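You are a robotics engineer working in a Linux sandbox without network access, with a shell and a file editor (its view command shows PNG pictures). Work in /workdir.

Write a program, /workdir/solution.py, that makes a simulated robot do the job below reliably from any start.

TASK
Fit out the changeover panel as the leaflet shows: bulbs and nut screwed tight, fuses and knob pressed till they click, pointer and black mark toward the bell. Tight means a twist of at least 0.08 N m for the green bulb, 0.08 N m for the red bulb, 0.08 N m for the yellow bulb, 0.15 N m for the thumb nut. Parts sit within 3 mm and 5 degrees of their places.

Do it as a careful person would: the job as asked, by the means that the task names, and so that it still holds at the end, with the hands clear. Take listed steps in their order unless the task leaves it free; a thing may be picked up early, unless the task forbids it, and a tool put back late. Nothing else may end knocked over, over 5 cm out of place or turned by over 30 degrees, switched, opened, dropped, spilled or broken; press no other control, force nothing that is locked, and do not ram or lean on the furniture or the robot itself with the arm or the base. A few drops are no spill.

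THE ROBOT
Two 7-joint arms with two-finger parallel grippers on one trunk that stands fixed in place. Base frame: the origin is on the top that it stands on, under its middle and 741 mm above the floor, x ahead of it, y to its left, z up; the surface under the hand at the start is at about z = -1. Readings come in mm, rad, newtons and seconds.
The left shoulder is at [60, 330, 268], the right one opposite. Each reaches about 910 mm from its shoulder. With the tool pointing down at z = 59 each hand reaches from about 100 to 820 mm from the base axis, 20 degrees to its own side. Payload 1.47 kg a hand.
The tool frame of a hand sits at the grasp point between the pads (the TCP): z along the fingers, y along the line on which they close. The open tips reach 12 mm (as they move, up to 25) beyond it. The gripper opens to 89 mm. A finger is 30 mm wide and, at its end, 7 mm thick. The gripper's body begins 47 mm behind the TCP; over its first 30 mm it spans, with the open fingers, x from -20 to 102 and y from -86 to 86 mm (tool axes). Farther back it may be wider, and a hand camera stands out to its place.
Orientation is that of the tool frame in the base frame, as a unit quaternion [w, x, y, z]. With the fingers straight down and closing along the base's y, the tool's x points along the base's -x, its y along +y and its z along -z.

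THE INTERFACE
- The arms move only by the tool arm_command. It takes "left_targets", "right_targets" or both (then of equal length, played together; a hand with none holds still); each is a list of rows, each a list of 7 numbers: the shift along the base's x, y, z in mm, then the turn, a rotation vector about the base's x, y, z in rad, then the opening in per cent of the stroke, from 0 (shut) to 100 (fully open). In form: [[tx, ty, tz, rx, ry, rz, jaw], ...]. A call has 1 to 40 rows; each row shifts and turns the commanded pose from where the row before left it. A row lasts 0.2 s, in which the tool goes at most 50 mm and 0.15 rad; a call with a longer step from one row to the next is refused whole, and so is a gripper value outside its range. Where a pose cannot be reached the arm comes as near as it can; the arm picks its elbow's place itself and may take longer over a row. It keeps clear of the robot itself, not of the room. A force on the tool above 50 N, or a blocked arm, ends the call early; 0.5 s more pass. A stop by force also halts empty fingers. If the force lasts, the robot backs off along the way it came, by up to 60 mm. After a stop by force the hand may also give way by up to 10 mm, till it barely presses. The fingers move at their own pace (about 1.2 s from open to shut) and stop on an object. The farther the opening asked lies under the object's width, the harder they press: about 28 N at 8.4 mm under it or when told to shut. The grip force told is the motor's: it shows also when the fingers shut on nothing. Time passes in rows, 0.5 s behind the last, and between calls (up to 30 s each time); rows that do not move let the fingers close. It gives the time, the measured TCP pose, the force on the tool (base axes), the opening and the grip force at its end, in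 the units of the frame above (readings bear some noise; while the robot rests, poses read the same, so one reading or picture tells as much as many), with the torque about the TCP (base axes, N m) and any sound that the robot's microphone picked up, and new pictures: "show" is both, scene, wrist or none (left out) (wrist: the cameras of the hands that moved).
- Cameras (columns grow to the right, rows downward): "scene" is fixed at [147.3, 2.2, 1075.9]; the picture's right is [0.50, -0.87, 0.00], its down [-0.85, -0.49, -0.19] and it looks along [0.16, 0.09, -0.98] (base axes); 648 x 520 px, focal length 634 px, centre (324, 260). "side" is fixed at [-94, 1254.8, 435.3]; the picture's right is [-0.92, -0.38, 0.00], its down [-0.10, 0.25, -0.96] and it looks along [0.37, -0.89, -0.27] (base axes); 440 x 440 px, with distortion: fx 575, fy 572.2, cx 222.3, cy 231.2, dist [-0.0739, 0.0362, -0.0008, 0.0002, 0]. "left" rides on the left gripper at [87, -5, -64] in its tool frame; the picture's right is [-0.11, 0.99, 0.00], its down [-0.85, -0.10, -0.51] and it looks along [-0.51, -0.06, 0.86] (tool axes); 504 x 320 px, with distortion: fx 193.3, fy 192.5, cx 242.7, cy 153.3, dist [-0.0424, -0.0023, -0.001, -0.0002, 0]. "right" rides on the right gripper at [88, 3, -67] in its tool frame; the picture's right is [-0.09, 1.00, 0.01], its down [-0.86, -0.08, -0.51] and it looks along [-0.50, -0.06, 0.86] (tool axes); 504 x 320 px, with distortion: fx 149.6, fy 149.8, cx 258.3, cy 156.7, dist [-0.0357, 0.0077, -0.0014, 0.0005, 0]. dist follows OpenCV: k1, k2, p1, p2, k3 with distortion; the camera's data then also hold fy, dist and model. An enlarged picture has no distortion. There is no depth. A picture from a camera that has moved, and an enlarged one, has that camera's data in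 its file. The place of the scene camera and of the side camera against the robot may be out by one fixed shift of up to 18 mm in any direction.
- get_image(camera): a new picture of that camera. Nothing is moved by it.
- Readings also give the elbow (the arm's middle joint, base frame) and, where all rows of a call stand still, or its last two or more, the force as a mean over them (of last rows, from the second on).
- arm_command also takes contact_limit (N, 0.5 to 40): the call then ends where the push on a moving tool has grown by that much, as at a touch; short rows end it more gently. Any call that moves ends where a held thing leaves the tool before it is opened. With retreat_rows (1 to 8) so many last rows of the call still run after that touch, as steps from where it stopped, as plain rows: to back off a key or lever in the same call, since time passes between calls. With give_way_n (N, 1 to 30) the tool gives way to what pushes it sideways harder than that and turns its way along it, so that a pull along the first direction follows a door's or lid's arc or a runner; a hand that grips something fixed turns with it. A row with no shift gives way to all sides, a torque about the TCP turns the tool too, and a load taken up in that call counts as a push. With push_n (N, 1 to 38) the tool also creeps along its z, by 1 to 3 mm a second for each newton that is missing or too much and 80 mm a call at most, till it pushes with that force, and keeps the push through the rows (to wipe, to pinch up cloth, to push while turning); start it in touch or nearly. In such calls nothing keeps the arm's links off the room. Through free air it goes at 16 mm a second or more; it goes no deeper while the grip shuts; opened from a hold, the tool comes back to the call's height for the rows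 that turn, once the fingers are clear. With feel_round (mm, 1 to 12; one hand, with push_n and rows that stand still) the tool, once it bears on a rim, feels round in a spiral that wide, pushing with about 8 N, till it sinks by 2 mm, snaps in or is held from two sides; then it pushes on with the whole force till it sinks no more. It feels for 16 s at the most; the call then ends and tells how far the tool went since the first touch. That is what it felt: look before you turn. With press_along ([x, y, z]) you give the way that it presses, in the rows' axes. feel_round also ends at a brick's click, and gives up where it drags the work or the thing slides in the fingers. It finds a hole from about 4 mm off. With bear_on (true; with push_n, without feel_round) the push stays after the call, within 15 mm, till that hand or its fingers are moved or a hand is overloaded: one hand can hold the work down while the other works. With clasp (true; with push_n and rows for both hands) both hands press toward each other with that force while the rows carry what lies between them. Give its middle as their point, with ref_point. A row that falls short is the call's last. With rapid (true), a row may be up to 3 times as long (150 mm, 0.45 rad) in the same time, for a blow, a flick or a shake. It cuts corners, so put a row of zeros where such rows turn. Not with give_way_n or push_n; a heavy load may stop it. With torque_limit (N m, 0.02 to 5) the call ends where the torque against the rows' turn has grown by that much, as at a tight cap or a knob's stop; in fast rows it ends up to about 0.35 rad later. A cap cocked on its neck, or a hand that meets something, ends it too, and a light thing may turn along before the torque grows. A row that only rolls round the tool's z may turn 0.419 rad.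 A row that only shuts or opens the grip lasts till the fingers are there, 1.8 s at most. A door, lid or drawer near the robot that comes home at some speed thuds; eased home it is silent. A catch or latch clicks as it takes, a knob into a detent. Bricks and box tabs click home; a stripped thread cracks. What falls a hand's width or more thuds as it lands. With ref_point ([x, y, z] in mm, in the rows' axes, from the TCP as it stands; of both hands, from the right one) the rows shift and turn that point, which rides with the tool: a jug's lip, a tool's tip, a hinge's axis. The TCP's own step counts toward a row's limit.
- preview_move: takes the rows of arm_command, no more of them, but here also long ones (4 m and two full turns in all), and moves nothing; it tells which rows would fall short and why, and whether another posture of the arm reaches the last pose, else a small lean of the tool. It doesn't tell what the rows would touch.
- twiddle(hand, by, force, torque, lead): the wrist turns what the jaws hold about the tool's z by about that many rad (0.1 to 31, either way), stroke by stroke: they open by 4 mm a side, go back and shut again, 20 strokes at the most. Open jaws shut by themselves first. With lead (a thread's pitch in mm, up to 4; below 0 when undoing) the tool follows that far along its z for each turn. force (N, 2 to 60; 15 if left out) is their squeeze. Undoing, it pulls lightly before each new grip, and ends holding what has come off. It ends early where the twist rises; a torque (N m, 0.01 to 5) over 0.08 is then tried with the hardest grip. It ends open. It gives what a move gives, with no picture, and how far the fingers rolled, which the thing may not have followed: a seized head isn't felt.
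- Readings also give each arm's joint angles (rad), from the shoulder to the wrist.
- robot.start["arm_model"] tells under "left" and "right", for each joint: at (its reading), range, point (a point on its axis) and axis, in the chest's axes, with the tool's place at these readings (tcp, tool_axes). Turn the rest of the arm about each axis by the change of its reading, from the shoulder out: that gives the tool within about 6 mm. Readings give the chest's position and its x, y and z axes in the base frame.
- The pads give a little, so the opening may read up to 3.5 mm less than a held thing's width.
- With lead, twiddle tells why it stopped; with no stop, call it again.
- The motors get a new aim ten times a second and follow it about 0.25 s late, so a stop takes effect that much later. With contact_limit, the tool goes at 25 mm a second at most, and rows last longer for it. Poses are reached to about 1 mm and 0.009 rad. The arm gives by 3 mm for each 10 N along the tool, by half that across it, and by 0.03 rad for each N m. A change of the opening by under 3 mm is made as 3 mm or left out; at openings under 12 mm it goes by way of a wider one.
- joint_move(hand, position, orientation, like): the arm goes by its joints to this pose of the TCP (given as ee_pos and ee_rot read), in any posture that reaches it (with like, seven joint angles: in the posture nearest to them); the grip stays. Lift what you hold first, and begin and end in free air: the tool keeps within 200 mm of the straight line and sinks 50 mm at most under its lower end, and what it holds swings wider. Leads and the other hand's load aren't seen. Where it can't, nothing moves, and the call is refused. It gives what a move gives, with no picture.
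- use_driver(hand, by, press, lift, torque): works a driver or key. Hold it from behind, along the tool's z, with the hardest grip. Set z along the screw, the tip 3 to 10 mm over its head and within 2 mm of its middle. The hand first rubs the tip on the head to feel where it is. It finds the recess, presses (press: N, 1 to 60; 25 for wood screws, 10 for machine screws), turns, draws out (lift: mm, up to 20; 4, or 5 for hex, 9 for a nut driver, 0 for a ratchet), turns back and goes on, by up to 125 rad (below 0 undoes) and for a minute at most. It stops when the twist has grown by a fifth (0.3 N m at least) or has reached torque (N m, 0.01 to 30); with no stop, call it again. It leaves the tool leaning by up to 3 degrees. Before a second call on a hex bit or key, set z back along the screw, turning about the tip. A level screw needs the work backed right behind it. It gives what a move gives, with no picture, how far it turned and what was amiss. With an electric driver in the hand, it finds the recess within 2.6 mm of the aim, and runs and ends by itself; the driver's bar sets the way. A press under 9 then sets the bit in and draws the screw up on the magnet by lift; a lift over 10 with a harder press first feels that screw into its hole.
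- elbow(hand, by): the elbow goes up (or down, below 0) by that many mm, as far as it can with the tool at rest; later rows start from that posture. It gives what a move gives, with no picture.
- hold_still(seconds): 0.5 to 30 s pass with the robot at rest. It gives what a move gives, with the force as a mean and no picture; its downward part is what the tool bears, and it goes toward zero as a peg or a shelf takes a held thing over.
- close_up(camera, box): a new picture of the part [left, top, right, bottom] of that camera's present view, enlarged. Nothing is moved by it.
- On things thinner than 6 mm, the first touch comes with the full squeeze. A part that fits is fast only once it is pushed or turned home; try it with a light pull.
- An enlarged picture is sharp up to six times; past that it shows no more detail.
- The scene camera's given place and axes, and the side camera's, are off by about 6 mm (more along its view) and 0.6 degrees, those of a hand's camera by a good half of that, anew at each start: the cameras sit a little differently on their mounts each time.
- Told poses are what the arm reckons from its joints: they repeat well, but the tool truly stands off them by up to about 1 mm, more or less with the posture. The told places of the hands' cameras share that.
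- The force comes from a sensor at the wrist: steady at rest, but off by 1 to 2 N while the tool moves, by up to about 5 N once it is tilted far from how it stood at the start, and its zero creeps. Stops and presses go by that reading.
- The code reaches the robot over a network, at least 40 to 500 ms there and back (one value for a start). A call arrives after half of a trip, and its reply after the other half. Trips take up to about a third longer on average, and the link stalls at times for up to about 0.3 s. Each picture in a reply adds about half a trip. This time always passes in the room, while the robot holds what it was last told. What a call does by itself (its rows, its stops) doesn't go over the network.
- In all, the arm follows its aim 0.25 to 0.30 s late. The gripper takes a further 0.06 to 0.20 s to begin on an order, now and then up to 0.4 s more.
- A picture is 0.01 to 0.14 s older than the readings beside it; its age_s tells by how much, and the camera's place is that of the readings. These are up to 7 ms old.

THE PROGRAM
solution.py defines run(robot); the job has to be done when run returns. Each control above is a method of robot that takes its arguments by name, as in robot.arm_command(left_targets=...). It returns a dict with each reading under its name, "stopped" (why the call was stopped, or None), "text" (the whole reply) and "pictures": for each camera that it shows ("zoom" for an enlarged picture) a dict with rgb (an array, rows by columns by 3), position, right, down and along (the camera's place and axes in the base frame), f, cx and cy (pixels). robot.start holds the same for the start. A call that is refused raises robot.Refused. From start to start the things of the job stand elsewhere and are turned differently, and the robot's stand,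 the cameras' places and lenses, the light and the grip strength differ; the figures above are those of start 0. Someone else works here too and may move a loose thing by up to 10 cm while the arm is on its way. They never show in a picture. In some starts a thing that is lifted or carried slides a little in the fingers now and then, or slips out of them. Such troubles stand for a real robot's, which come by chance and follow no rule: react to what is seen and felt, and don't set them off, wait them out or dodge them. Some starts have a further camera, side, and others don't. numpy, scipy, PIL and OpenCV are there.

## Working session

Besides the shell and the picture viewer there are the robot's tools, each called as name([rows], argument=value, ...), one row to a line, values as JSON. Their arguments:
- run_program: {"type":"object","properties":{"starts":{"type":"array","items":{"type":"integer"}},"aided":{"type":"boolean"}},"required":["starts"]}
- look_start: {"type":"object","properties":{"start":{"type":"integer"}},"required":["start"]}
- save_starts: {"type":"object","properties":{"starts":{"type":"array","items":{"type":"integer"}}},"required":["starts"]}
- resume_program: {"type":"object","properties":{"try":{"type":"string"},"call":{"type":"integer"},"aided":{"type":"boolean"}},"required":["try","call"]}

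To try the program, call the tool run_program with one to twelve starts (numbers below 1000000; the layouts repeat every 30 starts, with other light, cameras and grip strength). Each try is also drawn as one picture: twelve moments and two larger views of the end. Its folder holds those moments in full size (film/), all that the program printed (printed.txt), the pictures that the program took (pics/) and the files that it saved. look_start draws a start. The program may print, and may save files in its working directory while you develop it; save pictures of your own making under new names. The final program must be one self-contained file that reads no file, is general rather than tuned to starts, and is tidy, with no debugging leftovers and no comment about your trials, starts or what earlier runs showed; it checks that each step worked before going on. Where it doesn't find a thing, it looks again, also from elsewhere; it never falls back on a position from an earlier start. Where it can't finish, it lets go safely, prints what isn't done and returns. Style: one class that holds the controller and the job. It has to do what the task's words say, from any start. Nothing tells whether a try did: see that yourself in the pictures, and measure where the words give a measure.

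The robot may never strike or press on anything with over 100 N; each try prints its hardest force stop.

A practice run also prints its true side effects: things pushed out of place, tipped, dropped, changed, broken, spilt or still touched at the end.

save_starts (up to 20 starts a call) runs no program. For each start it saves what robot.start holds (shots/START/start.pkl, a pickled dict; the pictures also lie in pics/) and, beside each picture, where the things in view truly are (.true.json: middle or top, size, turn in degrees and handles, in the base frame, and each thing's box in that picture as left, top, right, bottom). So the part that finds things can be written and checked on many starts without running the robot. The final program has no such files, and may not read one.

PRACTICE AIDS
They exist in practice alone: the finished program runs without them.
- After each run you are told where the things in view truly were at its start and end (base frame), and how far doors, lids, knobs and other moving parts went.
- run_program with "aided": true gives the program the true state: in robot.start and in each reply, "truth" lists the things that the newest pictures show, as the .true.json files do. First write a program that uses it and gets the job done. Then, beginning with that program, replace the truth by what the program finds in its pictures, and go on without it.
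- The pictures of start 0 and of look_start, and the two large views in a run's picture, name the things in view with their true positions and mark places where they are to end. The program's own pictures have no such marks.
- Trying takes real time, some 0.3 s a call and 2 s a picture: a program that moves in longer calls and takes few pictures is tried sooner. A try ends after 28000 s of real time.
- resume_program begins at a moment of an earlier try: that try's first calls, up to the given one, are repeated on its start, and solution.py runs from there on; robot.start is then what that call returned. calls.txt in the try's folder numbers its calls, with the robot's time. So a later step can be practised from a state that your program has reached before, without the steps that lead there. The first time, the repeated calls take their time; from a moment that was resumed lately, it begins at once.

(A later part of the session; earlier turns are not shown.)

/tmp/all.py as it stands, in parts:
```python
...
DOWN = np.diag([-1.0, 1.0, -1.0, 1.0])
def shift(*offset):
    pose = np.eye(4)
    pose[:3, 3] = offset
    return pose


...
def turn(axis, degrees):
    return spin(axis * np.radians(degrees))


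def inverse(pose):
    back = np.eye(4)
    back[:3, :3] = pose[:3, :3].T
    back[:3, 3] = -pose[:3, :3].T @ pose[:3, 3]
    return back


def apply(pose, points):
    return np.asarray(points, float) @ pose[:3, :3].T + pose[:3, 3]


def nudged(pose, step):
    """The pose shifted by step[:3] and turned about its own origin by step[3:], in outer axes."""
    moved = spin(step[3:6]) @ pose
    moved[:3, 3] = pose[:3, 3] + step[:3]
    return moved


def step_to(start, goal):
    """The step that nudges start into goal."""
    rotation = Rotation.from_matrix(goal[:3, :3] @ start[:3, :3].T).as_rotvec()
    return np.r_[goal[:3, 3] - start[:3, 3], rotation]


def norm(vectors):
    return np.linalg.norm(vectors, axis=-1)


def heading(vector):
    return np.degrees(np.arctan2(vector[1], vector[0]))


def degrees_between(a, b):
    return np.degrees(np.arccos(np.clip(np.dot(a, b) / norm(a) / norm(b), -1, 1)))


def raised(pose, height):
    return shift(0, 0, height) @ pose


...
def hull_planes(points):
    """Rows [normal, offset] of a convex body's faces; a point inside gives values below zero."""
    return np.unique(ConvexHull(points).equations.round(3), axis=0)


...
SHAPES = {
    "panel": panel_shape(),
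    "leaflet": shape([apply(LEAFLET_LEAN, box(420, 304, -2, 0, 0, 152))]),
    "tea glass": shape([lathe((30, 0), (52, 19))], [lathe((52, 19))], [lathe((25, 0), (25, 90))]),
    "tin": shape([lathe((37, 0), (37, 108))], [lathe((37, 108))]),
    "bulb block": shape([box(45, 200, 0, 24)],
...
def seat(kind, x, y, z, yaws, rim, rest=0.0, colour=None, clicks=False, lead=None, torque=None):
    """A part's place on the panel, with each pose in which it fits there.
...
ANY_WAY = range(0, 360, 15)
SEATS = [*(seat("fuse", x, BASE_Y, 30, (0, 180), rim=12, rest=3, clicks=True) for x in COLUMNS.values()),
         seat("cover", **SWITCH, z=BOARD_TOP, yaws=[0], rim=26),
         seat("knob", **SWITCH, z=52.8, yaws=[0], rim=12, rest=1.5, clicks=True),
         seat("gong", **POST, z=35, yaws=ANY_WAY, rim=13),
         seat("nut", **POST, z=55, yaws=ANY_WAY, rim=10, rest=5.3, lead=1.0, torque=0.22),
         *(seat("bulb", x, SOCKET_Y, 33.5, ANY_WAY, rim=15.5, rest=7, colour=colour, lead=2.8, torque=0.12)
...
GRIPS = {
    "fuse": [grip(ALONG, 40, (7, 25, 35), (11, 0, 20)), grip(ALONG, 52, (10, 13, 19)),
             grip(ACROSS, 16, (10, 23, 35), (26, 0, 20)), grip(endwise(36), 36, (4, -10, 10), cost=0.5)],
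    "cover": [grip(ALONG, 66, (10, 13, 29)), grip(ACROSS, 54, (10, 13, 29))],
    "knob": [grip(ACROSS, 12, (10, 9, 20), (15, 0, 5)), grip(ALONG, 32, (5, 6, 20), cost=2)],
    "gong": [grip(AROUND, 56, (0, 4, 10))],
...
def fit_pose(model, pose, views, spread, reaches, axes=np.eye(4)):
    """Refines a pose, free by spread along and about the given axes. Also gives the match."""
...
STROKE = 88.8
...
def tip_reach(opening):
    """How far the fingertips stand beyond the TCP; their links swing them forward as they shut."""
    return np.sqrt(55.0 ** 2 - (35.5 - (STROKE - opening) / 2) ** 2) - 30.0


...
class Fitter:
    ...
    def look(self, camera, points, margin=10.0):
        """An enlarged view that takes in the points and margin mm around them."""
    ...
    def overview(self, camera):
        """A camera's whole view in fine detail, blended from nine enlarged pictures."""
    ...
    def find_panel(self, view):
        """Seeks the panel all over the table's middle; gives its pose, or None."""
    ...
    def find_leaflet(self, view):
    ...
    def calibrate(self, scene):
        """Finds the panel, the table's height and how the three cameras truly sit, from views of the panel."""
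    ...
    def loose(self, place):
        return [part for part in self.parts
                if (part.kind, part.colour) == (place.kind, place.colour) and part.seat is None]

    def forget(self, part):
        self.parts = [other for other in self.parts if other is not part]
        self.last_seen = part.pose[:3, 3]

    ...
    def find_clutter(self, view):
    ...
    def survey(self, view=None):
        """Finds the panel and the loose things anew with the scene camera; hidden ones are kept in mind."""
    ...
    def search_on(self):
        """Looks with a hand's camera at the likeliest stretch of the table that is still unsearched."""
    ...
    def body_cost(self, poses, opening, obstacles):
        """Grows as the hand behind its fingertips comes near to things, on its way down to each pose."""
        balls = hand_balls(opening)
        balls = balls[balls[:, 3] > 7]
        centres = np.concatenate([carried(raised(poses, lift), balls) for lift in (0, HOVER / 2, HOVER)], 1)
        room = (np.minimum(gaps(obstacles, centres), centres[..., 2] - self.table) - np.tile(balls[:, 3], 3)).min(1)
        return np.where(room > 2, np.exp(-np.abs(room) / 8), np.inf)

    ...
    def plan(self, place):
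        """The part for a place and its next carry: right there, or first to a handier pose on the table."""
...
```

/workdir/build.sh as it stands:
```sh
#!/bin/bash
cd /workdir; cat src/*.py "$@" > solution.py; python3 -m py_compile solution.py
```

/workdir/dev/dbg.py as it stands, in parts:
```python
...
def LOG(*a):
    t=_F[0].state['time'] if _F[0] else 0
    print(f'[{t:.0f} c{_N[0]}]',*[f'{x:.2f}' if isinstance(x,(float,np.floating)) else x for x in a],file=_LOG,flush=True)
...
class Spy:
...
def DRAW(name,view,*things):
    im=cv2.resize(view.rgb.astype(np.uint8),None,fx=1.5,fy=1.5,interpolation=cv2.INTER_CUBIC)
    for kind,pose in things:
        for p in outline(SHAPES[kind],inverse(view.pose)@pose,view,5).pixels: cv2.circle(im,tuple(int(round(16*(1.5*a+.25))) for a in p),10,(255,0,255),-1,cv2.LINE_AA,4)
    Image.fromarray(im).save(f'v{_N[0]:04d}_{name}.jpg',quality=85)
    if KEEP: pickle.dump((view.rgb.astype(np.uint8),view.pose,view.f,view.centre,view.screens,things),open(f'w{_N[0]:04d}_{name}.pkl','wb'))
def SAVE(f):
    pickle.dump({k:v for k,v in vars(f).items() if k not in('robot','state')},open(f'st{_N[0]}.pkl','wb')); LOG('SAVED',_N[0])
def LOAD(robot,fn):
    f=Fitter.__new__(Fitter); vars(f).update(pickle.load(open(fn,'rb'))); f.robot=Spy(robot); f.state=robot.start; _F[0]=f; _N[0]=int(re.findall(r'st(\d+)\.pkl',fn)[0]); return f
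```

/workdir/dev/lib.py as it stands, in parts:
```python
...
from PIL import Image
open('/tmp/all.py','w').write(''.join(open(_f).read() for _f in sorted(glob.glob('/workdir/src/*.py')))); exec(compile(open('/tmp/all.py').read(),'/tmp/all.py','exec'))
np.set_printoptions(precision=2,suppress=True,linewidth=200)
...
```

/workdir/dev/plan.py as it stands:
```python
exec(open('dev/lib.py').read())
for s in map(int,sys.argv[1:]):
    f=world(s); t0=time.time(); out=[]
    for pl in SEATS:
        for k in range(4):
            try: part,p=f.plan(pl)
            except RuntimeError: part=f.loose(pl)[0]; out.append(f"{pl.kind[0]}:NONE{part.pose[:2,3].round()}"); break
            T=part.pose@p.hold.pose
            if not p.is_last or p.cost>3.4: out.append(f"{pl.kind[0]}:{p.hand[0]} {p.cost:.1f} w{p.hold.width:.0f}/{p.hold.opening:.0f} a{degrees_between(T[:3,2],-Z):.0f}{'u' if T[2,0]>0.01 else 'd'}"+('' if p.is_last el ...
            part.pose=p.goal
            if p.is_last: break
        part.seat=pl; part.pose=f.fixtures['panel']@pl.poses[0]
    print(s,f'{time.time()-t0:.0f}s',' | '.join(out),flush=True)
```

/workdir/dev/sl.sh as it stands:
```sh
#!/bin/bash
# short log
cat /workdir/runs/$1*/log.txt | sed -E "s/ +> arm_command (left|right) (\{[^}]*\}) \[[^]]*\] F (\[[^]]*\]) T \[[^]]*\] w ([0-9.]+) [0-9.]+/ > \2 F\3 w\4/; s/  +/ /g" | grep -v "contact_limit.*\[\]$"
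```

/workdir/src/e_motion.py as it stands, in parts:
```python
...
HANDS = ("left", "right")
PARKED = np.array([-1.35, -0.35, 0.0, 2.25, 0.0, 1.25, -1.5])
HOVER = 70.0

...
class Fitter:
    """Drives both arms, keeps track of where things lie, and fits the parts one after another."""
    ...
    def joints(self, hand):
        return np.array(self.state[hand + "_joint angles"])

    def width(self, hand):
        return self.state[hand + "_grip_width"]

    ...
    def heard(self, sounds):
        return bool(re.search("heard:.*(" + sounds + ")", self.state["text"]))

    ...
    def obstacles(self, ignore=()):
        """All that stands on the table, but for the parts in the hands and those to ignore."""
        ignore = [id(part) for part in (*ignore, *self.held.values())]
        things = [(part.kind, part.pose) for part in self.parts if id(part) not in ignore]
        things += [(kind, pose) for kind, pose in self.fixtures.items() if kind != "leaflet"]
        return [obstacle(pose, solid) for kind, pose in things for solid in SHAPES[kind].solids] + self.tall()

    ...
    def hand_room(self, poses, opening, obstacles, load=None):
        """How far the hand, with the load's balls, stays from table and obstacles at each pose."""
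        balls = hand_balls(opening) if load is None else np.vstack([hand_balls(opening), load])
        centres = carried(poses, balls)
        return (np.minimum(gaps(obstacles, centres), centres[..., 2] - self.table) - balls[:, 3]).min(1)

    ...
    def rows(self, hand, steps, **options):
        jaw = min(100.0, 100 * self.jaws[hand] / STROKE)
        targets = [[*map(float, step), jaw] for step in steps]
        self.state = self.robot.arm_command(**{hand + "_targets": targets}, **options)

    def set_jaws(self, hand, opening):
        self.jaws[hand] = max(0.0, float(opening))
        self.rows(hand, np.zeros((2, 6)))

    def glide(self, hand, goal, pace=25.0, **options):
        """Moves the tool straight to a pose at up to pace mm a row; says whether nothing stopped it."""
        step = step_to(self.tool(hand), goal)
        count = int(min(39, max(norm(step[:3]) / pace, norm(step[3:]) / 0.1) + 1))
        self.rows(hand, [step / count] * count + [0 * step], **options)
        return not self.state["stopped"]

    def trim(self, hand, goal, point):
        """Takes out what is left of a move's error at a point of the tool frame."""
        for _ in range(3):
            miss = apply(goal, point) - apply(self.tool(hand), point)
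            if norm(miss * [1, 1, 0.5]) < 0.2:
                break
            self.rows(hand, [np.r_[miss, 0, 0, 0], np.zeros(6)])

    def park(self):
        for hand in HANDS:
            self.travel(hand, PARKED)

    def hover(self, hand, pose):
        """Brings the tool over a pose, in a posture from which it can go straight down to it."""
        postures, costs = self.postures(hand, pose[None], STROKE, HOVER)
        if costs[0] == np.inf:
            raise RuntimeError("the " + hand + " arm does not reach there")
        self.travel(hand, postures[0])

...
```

```bash
cd /workdir && python3 - <<'E'
s=open('dev/lib.py').read()
a=s.index("open('/tmp/all.py','w')"); b=s.index('\n',a)
s=s[:a]+"_src=''.join(open(_f).read() for _f in sorted(glob.glob('/workdir/src/*.py'))); open('/tmp/all.py','w').write(_src); exec(compile(_src,'/tmp/all.py','exec'))"+s[b:]
s+='def DRAW(*a): pass\n'
open('dev/lib.py','w').write(s)
E
cat > src/h_work.py <<'E'
    # ------------------------------------------------------------ carrying

    def view_of(self, hand, kind, pose):
        return self.look(hand, apply(pose, SHAPES[kind].points))

    def refit(self, part, views):
        """Refines the pose of a loose part; raises where it no longer lies there."""
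        pose, match = fit_pose(SHAPES[part.kind], part.pose, views, [3, 3, 0.3, 0.005, 0.005, 0.05], FINE)
        LOG("refit", part.kind, match, step_to(part.pose, pose) * [1, 1, 1, 57, 57, 57])
        DRAW("refit", views[-1], (part.kind, pose))
        if match < 0.55:
            self.forget(part)
            raise RuntimeError("it no longer lies where it did")
        part.pose = pose

    def pick(self, part, hand, hold):
        self.hover(hand, part.pose @ hold.pose)
        self.set_jaws(hand, hold.opening)
        views = [self.view_of(hand, part.kind, part.pose)]
        self.refit(part, views)
        self.glide(hand, raised(part.pose @ hold.pose, 40))
        if not self.glide(hand, part.pose @ hold.pose, contact_limit=5):
            raise RuntimeError("the fingers met something on their way down")
        self.refit(part, [*views, self.view_of(hand, part.kind, part.pose)])
        self.trim(hand, part.pose @ hold.pose, tip_reach(hold.width) * Z)
        self.set_jaws(hand, hold.width - 9)
        LOG("gripped", self.width(hand), hold.width, self.state[hand + "_finger_force"], self.force(hand))
        if not -3.5 < self.width(hand) - hold.width < 1.5:
            raise RuntimeError("the fingers did not shut on it squarely")
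        # The pads centre the part and square it up, so only its play along them is left.
        play = step_to(np.eye(4), inverse(part.pose @ hold.pose) @ self.tool(hand)) * [1, 0, 1, 0, 1, 0]
        part.in_hand = inverse(hold.pose @ nudged(np.eye(4), play))
        part.taken_at, part.width = self.tool(hand), self.width(hand)
        self.held[hand] = part
        self.glide(hand, raised(self.tool(hand), HOVER))
        self.check_hold(hand)

    def is_holding(self, hand):
        """Whether a part is still between the fingers; one that has left them is forgotten."""
        part = self.held[hand]
        if part is not None and self.width(hand) < part.width - 5:
            part.pose, self.held[hand] = self.tool(hand), None
            self.forget(part)
        return self.held[hand] is not None

    def check_hold(self, hand):
        """Looks how the part sits in the fingers now."""
        if not self.is_holding(hand):
            raise RuntimeError("it slipped out of the fingers")
        part, tool = self.held[hand], self.tool(hand)
        model, believed = SHAPES[part.kind], tool @ part.in_hand
        view = self.view_of(hand, part.kind, believed)
        pose, match = fit_pose(model, believed, [view], [0.4, 0.3, 0.3, 0.004, 0.01, 0.004], (1.5, 1, 0.7, 0.5), tool)
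        LOG("hold", part.kind, match, step_to(part.in_hand, inverse(tool) @ pose) * [1, 1, 1, 57, 57, 57], self.width(hand))
        if match < 0.65:
            starts = [tool @ shift(x, 0, z) @ turn(Y, tilt) @ part.in_hand
                      for x in (-4, 0, 4) for z in (-4, 0, 4) for tilt in (-10, 0, 10)]
            pose, match = max((fit_pose(model, start, [view], [3, 0.3, 3, 0.01, 0.15, 0.01], FINE, tool) for start in starts),
                              key=lambda fit: fit[1] - 0.02 * norm(step_to(believed, fit[0]) * [1, 1, 1, 30, 30, 30]))
            LOG("SLID", part.kind, match, step_to(part.in_hand, inverse(tool) @ pose) * [1, 1, 1, 57, 57, 57], self.width(hand))
        DRAW("hold", view, (part.kind, pose))
        if match < 0.5:
            raise RuntimeError("it has slid too far in the fingers")
        part.in_hand = inverse(tool) @ pose

    def let_go(self, hand):
        """Opens the fingers a little and lifts the hand clear."""
        if self.is_holding(hand):
            part, self.held[hand] = self.held[hand], None
            part.pose = self.tool(hand) @ part.in_hand
        self.set_jaws(hand, self.width(hand) + 9)
        self.glide(hand, raised(self.tool(hand), HOVER))

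    def set_down(self, hand, tool):
        """Lowers the held part till it rests, with the tool at about the given pose, and lets it go."""
        self.glide(hand, raised(tool, 30), contact_limit=5)
        self.glide(hand, raised(tool, -8), 5, contact_limit=3)
        self.let_go(hand)

    # ------------------------------------------------------------ fitting

    def sight_panel(self, hand, place):
        """Refines the panel's pose from a look around one of its places."""
        spot = (self.fixtures["panel"] @ place.poses[0])[:3, 3]
        view = self.look(hand, spot, 80)
        things = [(part.kind, self.tool(hand) @ part.in_hand if part is self.held[hand] else part.pose)
                  for part in self.parts]
        view.screens += [hull_planes(apply(inverse(view.pose) @ pose, solid))
                         for kind, pose in things for solid in SHAPES[kind].solids]
        pose, match = fit_pose(SHAPES["panel"], self.fixtures["panel"], [view], [3, 3, 0.5, 0.002, 0.002, 0.02],
                               (6, *FINE))
        LOG("panel", match, apply(pose @ inverse(self.fixtures["panel"]), spot) - spot, step_to(self.fixtures["panel"], pose)[3:] * 57)
        DRAW("panel", view, ("panel", pose))
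        if match < 0.55:
            raise RuntimeError("the panel no longer lies where it did")
        spot = (pose @ place.poses[0])[:3, 3]
        self.fixtures["panel"] = (shift(*spot[:2], self.table) @ turn(Z, heading(pose[:, 0]))
                                  @ shift(*-place.poses[0][:2, 3], 0))

    def insert(self, hand, place, rough_goal):
        """Lowers the held part into its place till it rests there, and lets it go."""
        part = self.held[hand]
        self.glide(hand, raised(rough_goal @ inverse(part.in_hand), place.rim + 14))
        for feel in (0, 3, 5):
            self.check_hold(hand)
            self.sight_panel(hand, place)
            goal = min(self.fixtures["panel"] @ place.poses, key=lambda pose: norm(step_to(pose, rough_goal)[3:]))
            above = raised(goal @ inverse(part.in_hand), place.rim + 3)
            self.glide(hand, above)
            self.trim(hand, above, part.in_hand[:3, 3])
            for options in [{}, {"feel_round": feel}][:1 + bool(feel)]:
                self.rows(hand, np.zeros((6 + int(place.rim / 2), 6)), push_n=5, press_along=[0, 0, -1], **options)
                height = (self.tool(hand) @ part.in_hand - goal)[2, 3]
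                LOG("sunk", place.name, step_to(np.eye(4), inverse(goal) @ self.tool(hand) @ part.in_hand) * [1, 1, 1, 57, 57, 57])
                if self.is_holding(hand) and height < place.rest + min(4, (place.rim - place.rest) / 2):
                    self.let_go(hand)
                    return
            self.glide(hand, raised(self.tool(hand), place.rim + 8 - height), 10)
        raise RuntimeError("it does not go into its place")

    def come_over(self, place, height):
        """Brings a hand over a place, upright; gives it and its pose with the TCP height above the place."""
        poses = np.array([self.fixtures["panel"] @ place.poses[0] @ shift(0, 0, height) @ turn(Z, yaw) @ DOWN
                          for yaw in (ANY_WAY if place.lead else range(0, 360, 90))])
        crowding = self.body_cost(poses, STROKE / 2, self.obstacles())
        choices = []
        for hand in HANDS:
            postures, costs = self.postures(hand, poses, STROKE, HOVER)
            costs += crowding + 0.15 * norm(postures - self.joints(hand)) + 0.5 * bool(place.lead) * np.abs(postures[:, 6])
            choices.append(SimpleNamespace(cost=costs.min(), hand=hand, pose=poses[costs.argmin()]))
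        best = min(choices, key=cost_of)
        self.hover(best.hand, best.pose)
        self.set_jaws(best.hand, 60)
        on_panel = inverse(self.fixtures["panel"]) @ best.pose
        self.sight_panel(best.hand, place)
        return best.hand, self.fixtures["panel"] @ on_panel

    def inspect(self, hand, part, place, height):
        """Looks whether the part sits squarely in its place, height mm above home; raises if not."""
        goal = min(self.fixtures["panel"] @ place.poses, key=lambda pose: norm(step_to(pose, part.pose)[3:]))
        goal = raised(goal, height)
        view = self.view_of(hand, part.kind, goal)
        view.screens += [hull_planes(apply(inverse(view.pose) @ self.fixtures["panel"], solid))
                         for solid in SHAPES["panel"].solids]
        part.pose, match = fit_pose(SHAPES[part.kind], goal, [view], [0.7, 0.7, 1.5, 0.02, 0.02, 0.1], FINE, goal)
        error = step_to(np.eye(4), inverse(goal) @ part.pose) * [1, 1, 1, 1, 1, len(place.poses) < 3]
        LOG("inspect", place.name, match, error * [1, 1, 1, 57, 57, 57])
        DRAW("inspect", view, (part.kind, part.pose))
        if match < 0.4 or norm(error[:3]) > 2.5 + height / 2 or norm(error[3:]) > np.radians(3.5 + height):
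            raise RuntimeError("it does not sit squarely in its place")

    def press(self, part, place):
        """Presses a part that rests in its place with shut fingers till it clicks."""
        top = SHAPES[part.kind].points[:, 2].max()
        hand, home = self.come_over(place, top + tip_reach(0))
        self.inspect(hand, part, place, place.rest)
        self.set_jaws(hand, 0)
        self.glide(hand, raised(home, place.rim + 5))
        self.glide(hand, raised(home, -2), 4, contact_limit=3)
        LOG("touch", (self.tool(hand) - home)[2, 3])
        has_clicked = False
        for force in (12, 22, 30, 38, 38):
            self.rows(hand, np.zeros((7, 6)), push_n=force)
            LOG("pressed", (self.tool(hand) - home)[2, 3])
            if self.heard("snap|click"):
                has_clicked = True
                break
        is_down = (self.tool(hand) - home)[2, 3] < (1.5 if has_clicked else 0.6)
        self.glide(hand, raised(home, 10), 3)
        has_popped = self.heard("pop")
        self.glide(hand, raised(home, HOVER))
        if has_popped or not is_down:
            raise RuntimeError("it did not click home")
        return hand

    def screw(self, part, place):
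        """Takes a part that rests in its place from above and turns it till it is tight."""
        way = GRIPS[part.kind][0]
        hand, home = self.come_over(place, way.face[:, 2].min() + tip_reach(way.width))
        self.inspect(hand, part, place, place.rest)
        self.set_jaws(hand, way.width + 14)
        self.glide(hand, raised(home, 45))
        if not self.glide(hand, raised(home, place.rest), contact_limit=5):
            raise RuntimeError("the fingers met something on their way down")
        self.trim(hand, raised(home, place.rest), 15 * Z)
        is_tight = False
        for _ in range(4):
            self.state = self.robot.twiddle(hand=hand, by=31, torque=place.torque, lead=place.lead)
            is_tight = "rose to the torque" in (self.state["stopped"] or "")
            if self.state["stopped"]:
                break
        LOG("screwed", (self.tool(hand) - home)[2, 3])
        self.glide(hand, raised(self.tool(hand), HOVER))
        if not is_tight:
            raise RuntimeError("it did not come tight")
        return hand

    # ------------------------------------------------------------ the job

    def attempt(self, place):
        """Finds the part for a place, carries it there and fastens it."""
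        while not self.loose(place):
            self.search_on()
        for _ in range(4):
            part, carry = self.plan(place)
            hand = carry.hand
            LOG("PLAN", place.name, hand, carry.is_last, carry.cost, carry.hold.width, carry.hold.opening, degrees_between((part.pose @ carry.hold.pose)[:3, 2], -Z), part.pose[:3, 3], carry.goal[:3, 3])
            self.pick(part, hand, carry.hold)
            self.hover(hand, carry.goal @ carry.hold.pose)
            if carry.is_last:
                break
            self.check_hold(hand)
            self.set_down(hand, carry.goal @ inverse(part.in_hand))
            part.pose = carry.goal
        else:
            raise RuntimeError("it does not come to lie handily")
        self.insert(hand, place, carry.goal)
        if place.clicks:
            hand = self.press(part, place)
            self.set_jaws(hand, 60)
        elif place.lead:
            hand = self.screw(part, place)
        self.inspect(hand, part, place, 0.0)
        part.seat = place

    def recover(self):
        """Puts back what a hand still holds, and lifts the hands off the work."""
        for hand in HANDS:
            if self.is_holding(hand):
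                self.glide(hand, raised(self.tool(hand), 40))
                self.hover(hand, self.held[hand].taken_at)
                self.set_down(hand, self.held[hand].taken_at)
            elif self.hand_room(self.tool(hand)[None], self.width(hand), self.obstacles()) < 30:
                self.let_go(hand)

    def fit(self, place):
        for _ in range(6):
            try:
                SAVE(self)
                return self.attempt(place)
            except (RuntimeError, self.robot.Refused) as setback:
                print(f"{place.name}: {setback}")
                LOG("SETBACK", place.name, setback)
                self.recover()
                self.survey()
        raise RuntimeError("too many setbacks")

    def prepare(self):
        self.park()
        view = self.overview("scene")
        self.fixtures["panel"] = self.find_panel(view)
        self.find_leaflet(view)
        self.calibrate(view)
        self.find_leaflet(view)
        self.find_clutter(view)
        self.survey(view)

    def work(self):
        self.prepare()
        for place in SEATS:
            self.fit(place)
        self.park()


def run(robot):
    Fitter(robot).work()
E
sed -i 's/^HOVER = 70.0$/HOVER = 70.0\nFINE = (4, 3, 2, 1.5, 1, 0.7)/' src/e_motion.py
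cat > dev/main.py <<'E'
def run(robot):
    t0=time.time(); c0=time.process_time()
    try:
        if robot.start['time']>1:
            f=LOAD(robot,open('/workdir/dev/resume.txt').read().strip())
            for p in f.parts:
                if p.seat: p.seat=[s for s in SEATS if np.allclose(s.poses[0],p.seat.poses[0])][0]
            f.prepare=lambda:None; fit=f.fit; f.fit=lambda pl:any(p.seat is pl for p in f.parts) or fit(pl)
            sv=SAVE
        else: f=Fitter(Spy(robot)); _F[0]=f
        f.work()
    except Exception: LOG(traceback.format_exc()); print('CRASH',traceback.format_exc()[-300:])
    LOG('END real',time.time()-t0,'cpu',time.process_time()-c0)
E
sed -i "s/if k not in('robot','state')/if k not in('robot','state','prepare','fit')/" dev/dbg.py
./build.sh dev/dbg.py dev/main.py
export OMP_NUM_THREADS=1; (python3 dev/plan.py 10 11 12 13 14 > /tmp/p1 2>&1 & python3 dev/plan.py 15 16 17 18 19 >/tmp/p2 2>&1; wait; cat /tmp/p1 /tmp/p2)
```

```text
10 28s f:r 4.2 w52/70 a0d [211 157]>[166  91] | k:r 3.2 w12/30 a30d [  83 -453]>[ 270 -560] | b:l 2.6 w28/46 a15d [171  -6]>[120  80]
11 30s f:r 3.6 w36/54 a15u [289 286]>[488 320] | f:r 4.2 w36/54 a15d [111 141]>[132  40] | b:l 2.8 w28/46 a0d [ 200 -100]>[135 -54]
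12 21s f:l 4.0 w40/50 a40d
13 28s f:l 4.0 w52/70 a15d [569 173]>[486 231] | b:r 2.3 w28/46 a0d [372 213]>[304 275] | b:r 3.1 w61/79 a15u [157 172]>[220 240]
14 42s f:r 3.3 w52/70 a15u [417 215]>[470 262] | f:r 4.3 w52/70 a15d [107 108]>[470 262] | f:l 4.5 w36/54 a30u [185 275]>[312 420] | b:r 2.6 w28/46 a15u [355 309]>[335 386]
15 20s f:r 5.0 w52/70 a0d [ 39 155]>[134 151] | f:l 3.5 w40/58 a50u
16 30s f:r 3.3 w52/70 a0d [295 289]>[294 329] | f:r 4.0 w40/58 a15d | b:l 3.5 w28/46 a30u [225 232]>[470 170]
17 24s f:r 3.2 w52/70 a0d [499  27]>[439  24] | f:l 5.0 w52/70 a45u [148 215]>[470 398]
18 28s f:l 3.4 w40/58 a45u | f:l 4.3 w52/70 a30d [189 463]>[254 569] | k:r 3.5 w12/30 a30d [ 139 -269]>[ 190 -180] | b:r 2.3 w28/46 a0d [475  67]>[490 110]
19 29s f:r 4.6 w52/70 a30u [188 260]>[330 422] | b:r 3.9 w28/46 a30d [112 199]>[120 140] | b:l 2.9 w28/46 a15u [487  34]>[560 280]
```

run_program(starts=[0,1,3,7])

```text
start 0: the program ran to its end; ended at 1272 s after 682 calls; force stops 0; side effects: none; picture: runs/015_start0/film.png
truly, at the start (base frame, mm): changeover panel middle [299.0, 65.0, 32.0], turned -85.0 degrees; switch cover middle [336.0, -282.0, 14.0], turned -85.0 degrees; bell gong middle [373.0, -163.0, 9.0], turned -20.0 degrees; green bulb middle [171.0, 485.0, 13.0], turned 104.0 degrees; red bulb middle [458.0, 123.0, 13.0], turned 81.0 degrees; yellow bulb middle [470.0, 228.0, 13.0], turned -108.0 degrees; porcelain fuse middle [287.0, 487.0, 10.0], turned -21.0 degrees; porcelain fuse middle [455.0, 320.0, 10.0], turned -84.0 degrees; porcelain fuse middle [485.0, 424.0, 10.0], turned 40.0 degrees; pointer knob middle [160.0, -250.0, 10.0], turned 38.0 degrees; thumb nut middle [434.0, -318.0, 6.0], turned -46.0 degrees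; bulb block middle [275.0, 310.0, 11.0], turned -82.0 degrees; grooved block middle [242.0, 382.0, 9.0], turned -82.0 degrees; leaflet middle [624.0, 162.0, 132.0], turned -87.0 degrees; istikan tea glass middle [571.0, 607.0, 44.0], turned -29.0 degrees
truly, at the end (base frame, mm): changeover panel middle [299.0, 65.0, 32.0], turned -85.0 degrees; switch cover middle [336.0, -282.0, 14.0], turned -85.0 degrees; bell gong middle [373.0, -163.0, 9.0], turned -20.0 degrees; green bulb middle [171.0, 485.0, 13.0], turned 104.0 degrees; red bulb middle [458.0, 123.0, 13.0], turned 81.0 degrees; yellow bulb middle [470.0, 228.0, 13.0], turned -108.0 degrees; porcelain fuse middle [238.0, 185.0, 47.0], turned -85.0 degrees; porcelain fuse middle [244.0, 118.0, 47.0], turned -85.0 degrees; porcelain fuse middle [250.0, 51.0, 47.0], turned 95.0 degrees; pointer knob middle [160.0, -250.0, 10.0], turned 38.0 degrees; thumb nut middle [434.0, -318.0, 6.0], turned -46.0 degrees; grooved block middle [241.0, 382.0, 9.0], turned -82.0 degrees
fuse: it does not go into its place
fuse: the left arm was stopped: stopped (left hand): the held thing left the tool; the commanded pose is now the measured one
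fuse: it does not go into its place
fuse: it does not go into its place
fuse: it does not go into its place
fuse: it did not click home
fuse: the part is nowhere to be seen
fuse: the part is nowhere to be seen
CRASH Traceback (most recent call last):
  File "solution.py", line 1501, in run
    f.work()
    ~~~~~~^^
  File "solution.py", line 1448, in work
    self.fit(place)
    ~~~~~~~~^^^^^^^
  File "solution.py", line 1433, in fit
    raise RuntimeError("too many setbacks")
RuntimeError: too many setbacks

start 1: the program ran to its end; ended at 226 s after 115 calls; force stops 0; side effects: none; picture: runs/015_start1/film.png
truly, at the start (base frame, mm): changeover panel middle [373.0, -145.0, 27.0], turned -80.0 degrees; switch cover middle [539.0, -366.0, 9.0], turned -111.0 degrees; bell gong middle [400.0, -419.0, 4.0], turned -108.0 degrees; green bulb middle [506.0, -6.0, 8.0], turned -25.0 degrees; red bulb middle [533.0, -134.0, 8.0], turned -107.0 degrees; yellow bulb middle [190.0, 230.0, 8.0], turned -149.0 degrees; porcelain fuse middle [189.0, -60.0, 5.0], turned 115.0 degrees; porcelain fuse middle [74.0, 72.0, 5.0], turned 59.0 degrees; porcelain fuse middle [518.0, 171.0, 5.0], turned 35.0 degrees; pointer knob middle [205.0, -389.0, 5.0], turned -11.0 degrees; thumb nut middle [457.0, -482.0, 1.0], turned -162.0 degrees; bulb block middle [361.0, 94.0, 6.0], turned -81.0 degrees; leaflet middle [693.0, -96.0, 127.0], turned -84.0 degrees; grooved block middle [320.0, 162.0, 4.0], turned -80.0 degrees; broad beans tin middle [801.0, -577.0, 48.0], turned -95.0 degrees
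truly, at the end (base frame, mm): changeover panel middle [373.0, -145.0, 27.0], turned -80.0 degrees; switch cover middle [539.0, -366.0, 9.0], turned -111.0 degrees; bell gong middle [400.0, -419.0, 4.0], turned -108.0 degrees; green bulb middle [506.0, -6.0, 8.0], turned -25.0 degrees; red bulb middle [533.0, -134.0, 8.0], turned -107.0 degrees; yellow bulb middle [190.0, 230.0, 8.0], turned -149.0 degrees; porcelain fuse middle [163.0, -119.0, 6.0], turned 114.0 degrees; porcelain fuse middle [74.0, 72.0, 5.0], turned 59.0 degrees; porcelain fuse middle [518.0, 171.0, 5.0], turned 35.0 degrees; pointer knob middle [205.0, -389.0, 5.0], turned -11.0 degrees; thumb nut middle [457.0, -482.0, 1.0], turned -162.0 degrees
fuse: it found no way there; nothing moved
fuse: it no longer lies where it did
fuse: it found no way there; nothing moved
fuse: it found no way there; nothing moved
fuse: it found no way there; nothing moved
fuse: it found no way there; nothing moved
CRASH Traceback (most recent call last):
  File "solution.py", line 1501, in run
    f.work()
    ~~~~~~^^
  File "solution.py", line 1448, in work
    self.fit(place)
    ~~~~~~~~^^^^^^^
  File "solution.py", line 1433, in fit
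    raise RuntimeError("too many setbacks")
RuntimeError: too many setbacks

start 3: the program ran to its end; ended at 511 s after 247 calls; force stops 0; side effects: none; picture: runs/015_start3/film.png
truly, at the start (base frame, mm): changeover panel middle [296.0, 135.0, 32.0], turned -95.0 degrees; switch cover middle [292.0, -224.0, 14.0], turned 31.0 degrees; bell gong middle [376.0, -266.0, 9.0], turned -91.0 degrees; green bulb middle [441.0, 36.0, 13.0], turned -95.0 degrees; red bulb middle [520.0, 433.0, 13.0], turned 15.0 degrees; yellow bulb middle [470.0, 170.0, 13.0], turned -116.0 degrees; porcelain fuse middle [359.0, 549.0, 10.0], turned 160.0 degrees; porcelain fuse middle [479.0, 318.0, 10.0], turned -83.0 degrees; porcelain fuse middle [92.0, 220.0, 10.0], turned -67.0 degrees; pointer knob middle [446.0, -21.0, 10.0], turned -33.0 degrees; thumb nut middle [190.0, -210.0, 6.0], turned -79.0 degrees; leaflet middle [624.0, 98.0, 132.0], turned -93.0 degrees; grooved block middle [336.0, 468.0, 9.0], turned -102.0 degrees; bulb block middle [332.0, 376.0, 11.0], turned -105.0 degrees; istikan tea glass middle [659.0, 539.0, 45.0], turned -93.0 degrees; blue-rimmed tea saucer middle [659.0, 539.0, 9.0], turned -106.0 degrees
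truly, at the end (base frame, mm): changeover panel middle [296.0, 135.0, 32.0], turned -95.0 degrees; switch cover middle [292.0, -224.0, 14.0], turned 31.0 degrees; bell gong middle [376.0, -266.0, 9.0], turned -91.0 degrees; green bulb middle [441.0, 36.0, 13.0], turned -95.0 degrees; red bulb middle [520.0, 433.0, 13.0], turned 15.0 degrees; yellow bulb middle [470.0, 170.0, 13.0], turned -116.0 degrees; porcelain fuse middle [361.0, 549.0, 10.0], turned 160.0 degrees; porcelain fuse middle [257.0, 263.0, 47.0], turned 85.0 degrees; porcelain fuse middle [93.0, 219.0, 10.0], turned -65.0 degrees; pointer knob middle [446.0, -21.0, 10.0], turned -33.0 degrees; thumb nut middle [190.0, -210.0, 6.0], turned -79.0 degrees; grooved block middle [336.0, 468.0, 9.0], turned -102.0 degrees
fuse: it found no way there; nothing moved
fuse: it found no way there; nothing moved
fuse: it found no way there; nothing moved
fuse: it found no way there; nothing moved
fuse: it found no way there; nothing moved
fuse: it found no way there; nothing moved
CRASH Traceback (most recent call last):
  File "solution.py", line 1501, in run
    f.work()
    ~~~~~~^^
  File "solution.py", line 1448, in work
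    self.fit(place)
    ~~~~~~~~^^^^^^^
  File "solution.py", line 1433, in fit
    raise RuntimeError("too many setbacks")
RuntimeError: too many setbacks

start 7: the program ran to its end; ended at 1649 s after 844 calls; force stops 1, the hardest at 67 N; side effects: none; picture: runs/015_start7/film.png
truly, at the start (base frame, mm): changeover panel middle [309.0, -61.0, 26.0], turned -77.0 degrees; switch cover middle [432.0, -354.0, 9.0], turned 114.0 degrees; bell gong middle [301.0, -382.0, 4.0], turned -77.0 degrees; green bulb middle [482.0, -34.0, 8.0], turned 23.0 degrees; red bulb middle [463.0, 39.0, 8.0], turned 107.0 degrees; yellow bulb middle [87.0, 147.0, 8.0], turned 86.0 degrees; porcelain fuse middle [217.0, 331.0, 5.0], turned -90.0 degrees; porcelain fuse middle [450.0, 280.0, 5.0], turned 77.0 degrees; porcelain fuse middle [437.0, 189.0, 5.0], turned 44.0 degrees; pointer knob middle [348.0, -509.0, 4.0], turned 80.0 degrees; thumb nut middle [465.0, -259.0, 1.0], turned 127.0 degrees; bulb block middle [275.0, 161.0, 6.0], turned -77.0 degrees; leaflet middle [638.0, 44.0, 126.0], turned -79.0 degrees; grooved block middle [221.0, 256.0, 3.0], turned -70.0 degrees; istikan tea glass middle [555.0, 440.0, 39.0], turned -119.0 degrees; blue-rimmed tea saucer middle [555.0, 440.0, 3.0], turned -131.0 degrees
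truly, at the end (base frame, mm): changeover panel middle [301.0, -407.0, 26.0], turned -60.0 degrees; switch cover middle [313.0, -526.0, 31.0], turned -60.0 degrees; bell gong middle [354.0, -601.0, 4.0], turned -13.0 degrees; green bulb middle [482.0, -34.0, 8.0], turned 23.0 degrees; red bulb middle [463.0, 39.0, 8.0], turned 107.0 degrees; yellow bulb middle [87.0, 147.0, 8.0], turned 86.0 degrees; porcelain fuse middle [229.0, -383.0, 42.0], turned 121.0 degrees; porcelain fuse middle [262.0, -441.0, 42.0], turned -60.0 degrees; porcelain fuse middle [195.0, -325.0, 42.0], turned -59.0 degrees; pointer knob middle [313.0, -525.0, 57.0], turned -56.0 degrees; thumb nut middle [505.0, -370.0, 1.0], turned 140.0 degrees; scrap tray middle [54.0, 1029.0, 5.0], turned -77.0 degrees; tomato paste tin middle [476.0, 888.0, 51.0], turned -64.0 degrees
knob: it does not sit squarely in its place
knob: the part is nowhere to be seen
knob: the right arm was stopped: stopped (right hand): the force on the tool passed its limit at 67 N (the readings are from after the stop); the commanded pose is now the measured one
knob: the part is nowhere to be seen
knob: the part is nowhere to be seen
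knob: the part is nowhere to be seen
CRASH Traceback (most recent call last):
  File "solution.py", line 1501, in run
    f.work()
    ~~~~~~^^
  File "solution.py", line 1448, in work
    self.fit(place)
    ~~~~~~~~^^^^^^^
  File "solution.py", line 1433, in fit
    raise RuntimeError("too many setbacks")
RuntimeError: too many setbacks
```

```bash
cd /workdir; dev/sl.sh 015_start7 | grep -v -E "found|calib|^ ?\[ ?-?[0-9.]+ +-?[0-9]|SAVED" | cut -c1-200 | head -135 | awk 'NR<32 || NR>78'
```

```text
[7 c11] leaflet 0.59 0.54 [617.69 43.6 1. ] -79.69
[53 c29] leaflet 0.59 0.61 [618.27 40.39 -5.25] -79.47
[53 c29] tea glass (np.float32(1.7248573), array([553.71, 439.62, -6.37]))
[53 c29] tin (np.float32(1.1905632), array([ 797.12, -474.56, -6.48]))
[53 c29] PLAN fuse left True 2.90 40 58 33.71 [423.45 176.83 4.33] [232.65 50.19 23.75]
[89 c33] refit fuse 0.69 [ 1.13 -0.64 0.26 0.08 0.4 0.87]
[94 c36] refit fuse 0.84 [-0.52 -0.04 0.19 -0.21 1.12 -0.4 ]
[99 c40] gripped 40.00 40 22.30 [0.2 0.1 0.2]
[100 c42] hold fuse 0.85 [-0.53 0.01 0.34 0.38 -0.38 -0.37] 40.00
[109 c47] hold fuse 0.96 [-0.26 -0.13 0.22 0.06 -0.01 -0.07] 40.00
[109 c48] panel 0.86 [-0.19 -0.3 -0.42] [ 0.05 -0.02 -0.03]
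[114 c53] > {'push_n': 5} F[-0.3, 0.1, 2.0] w40.00 []
[117 c53] sunk fuse [ 0.04 0.53 5.65 0.02 -0.02 -0.04]
[131 c59] panel 0.85 [ 0.44 0.19 -0.33] [0.05 0.05 0.07]
[131 c60] inspect fuse 0.87 [-0.4 0.19 3.75 -2.46 0.81 0.24]
[135 c63] > {'contact_limit': 3} F[0.2, 0.2, 0.1] w0.00 ['stopped in row 5 (right hand)']
[137 c63] touch 6.68
[137 c64] > {'push_n': 12} F[-1.1, -3.5, 12.2] w0.00 []
[139 c64] pressed 4.98
[139 c65] > {'push_n': 22} F[-7.7, -9.5, 22.6] w0.00 ['heard: snap']
[141 c65] pressed 0.18
[146 c69] inspect fuse 0.81 [-0.59 0.28 0.27 0.02 0.62 0.18]
[146 c69] PLAN fuse right True 2.86 40 58 48.50 [216.82 349.59 4.26] [247.68 -15.27 23.75]
[151 c72] refit fuse 0.88 [ 0.56 -0.29 -0.43 0.3 0.01 -0.04]
[155 c75] refit fuse 0.88 [ 0.03 -0.04 -0.07 0.07 0.03 -0.02]
[161 c79] gripped 40.00 40 23.70 [-0.6 0. 2.8]
[162 c81] hold fuse 0.92 [-0.17 0.09 0.11 -0.09 -0.19 0.05] 40.00
[168 c85] hold fuse 0.87 [-0.86 -0.11 1.15 0.01 -1.25 -0.03] 40.00
[168 c86] panel 0.87 [-0.28 0.39 -0.14] [-0.17 -0. 0.17]
[173 c91] > {'push_n': 5} F[-0.5, -1.8, 4.8] w40.00 []
[176 c91] sunk fuse [-0.12 -0.4 5.19 -0.08 0.27 -0.23]
[344 c190] search [500. -60. 3.75] right -0.02 [('knob', None)]
[348 c193] search [200. 420. 3.75] left -0.03 [('knob', None)]
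[358 c198] search [ 260. -480. 3.75] right -0.03 [('knob', None)]
[365 c202] PLAN knob right True 1.05 12 30 0.06 [ 348.29 -509.27 -6.31] [ 283.84 -176.61 46.55]
[370 c205] refit knob 0.76 [ 0.43 0.52 -0.04 -0.05 -0.1 0.03]
[375 c208] refit knob 0.77 [-0.01 -0.02 0.06 -0.08 -0.21 -0.08]
[380 c212] gripped 12.00 12 22.00 [ 0. -0.2 0.3]
[381 c214] hold knob 0.62 [ 0.1 0.03 -0.15 0.02 -0.17 0.03] 12.00
[381 c214] SLID knob 0.63 [ 0.94 0.03 -0.84 0.11 1.39 0.14] 12.00
[387 c217] hold knob 0.69 [-0.11 -0.03 0.08 0.04 -0.38 0.02] 12.00
[387 c218] panel 0.86 [ 1.3 -0.35 -0.43] [-0.08 -0.04 0.28]
[392 c223] > {'push_n': 5} F[0.0, -1.2, 4.9] w12.00 []
[395 c223] sunk knob [-0.04 1.18 13.12 0.07 -0.06 -0.35]
[396 c225] hold knob 0.69 [-0.11 -0.04 0.07 0.02 -0.32 -0.04] 12.00
[396 c226] panel 0.87 [-0.15 0.1 -0.06] [-0.13 0.03 -0.04]
[401 c231] > {'push_n': 5} F[-2.3, -1.7, 6.4] w12.00 []
[404 c231] sunk knob [-0.04 -0.72 11.15 0.16 -0.05 -0.16]
[404 c232] > {'push_n': 5, 'feel_round': 3} F[0.1, 0.1, 1.4] w12.00 ['the right tool went since the first touch: [-0.7, -0.5, -8.9]', 'stopped in row 12 (right hand): it sank and bears again, or is he
[408 c232] sunk knob [-0. -1.12 2.46 0.93 0.66 0.2 ]
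[420 c238] panel 0.84 [-1.45 -0.06 0.08] [-0.11 0.02 -0.16]
[420 c239] inspect knob 0.73 [ 0.14 -0.37 -0.34 -2.14 0.04 0.66]
[424 c242] > {'contact_limit': 3} F[-0.1, 0.0, 0.7] w0.00 ['stopped in row 6 (left hand)']
[426 c242] touch 0.78
[426 c243] > {'push_n': 12} F[-2.1, 3.8, 10.8] w0.00 []
[428 c243] pressed 0.48
[428 c244] > {'push_n': 22} F[-4.7, 9.9, 21.7] w0.00 []
[431 c244] pressed 0.28
[431 c245] > {'push_n': 30} F[-6.6, 14.4, 30.5] w0.00 []
[433 c245] pressed 0.18
[433 c246] > {'push_n': 38} F[-8.2, 18.9, 37.9] w0.00 ['heard: snap']
[435 c246] pressed -0.72
[441 c250] inspect knob 0.73 [ 0.48 -0.02 -0.25 -1.85 -0.16 3. ]
[441 c250] SETBACK knob it does not sit squarely in its place
[445 c260] search [ 200. -390. 3.75] right -0.03 [('knob', None)]
[467 c263] search [200. 420. 3.75] left -0.03 [('knob', None)]
[475 c267] search [110. 0. 3.75] left -0.03 [('knob', None)]
[480 c270] search [260. 600. 3.75] left -0.03 [('knob', None)]
[487 c274] search [350. -90. 3.75] right -0.03 [('knob', None)]
[498 c279] search [350. 180. 3.75] left -0.03 [('knob', None)]
[512 c285] search [ 170. -570. 3.75] right -0.03 [('knob', None)]
[521 c290] search [ 410. -300. 3.75] right -0.03 [('knob', None)]
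[526 c293] search [ 170. -180. 3.75] right -0.03 [('knob', None)]
[533 c297] search [140. 180. 3.75] left -0.03 [('knob', None)]
[542 c301] search [410. 390. 3.75] left -0.02 [('knob', None)]
[547 c304] search [470. 30. 3.75] left -0.02 [('knob', None)]
[555 c308] search [ 380. -540. 3.75] right -0.03 [('knob', None)]
[567 c314] search [560. 270. 3.75] right 0.00 [('knob', None)]
[576 c319] search [440. 600. 3.75] left -0.02 [('knob', None)]
[588 c325] search [ 50. 510. 3.75] left -0.03 [('knob', None)]
[592 c328] search [ 530. -150. 3.75] right -0.02 [('knob', None)]
[600 c332] search [-40. 90. 3.75] right 0.00 [('knob', None)]
[604 c335] search [ 20. -480. 3.75] right -0.02 [('knob', None)]
[611 c338] search [ -10. -180. 3.75] left 0.02 [('knob', None)]
[620 c342] search [ 560. -360. 3.75] right -0.02 [('knob', None)]
[630 c346] search [620. 270. 3.75] right 0.00 [('knob', None)]
[639 c350] search [ 590. -210. 3.75] right -0.01 [('knob', None)]
[650 c354] search [560. 450. 3.75] left 0.00 [('knob', None)]
```

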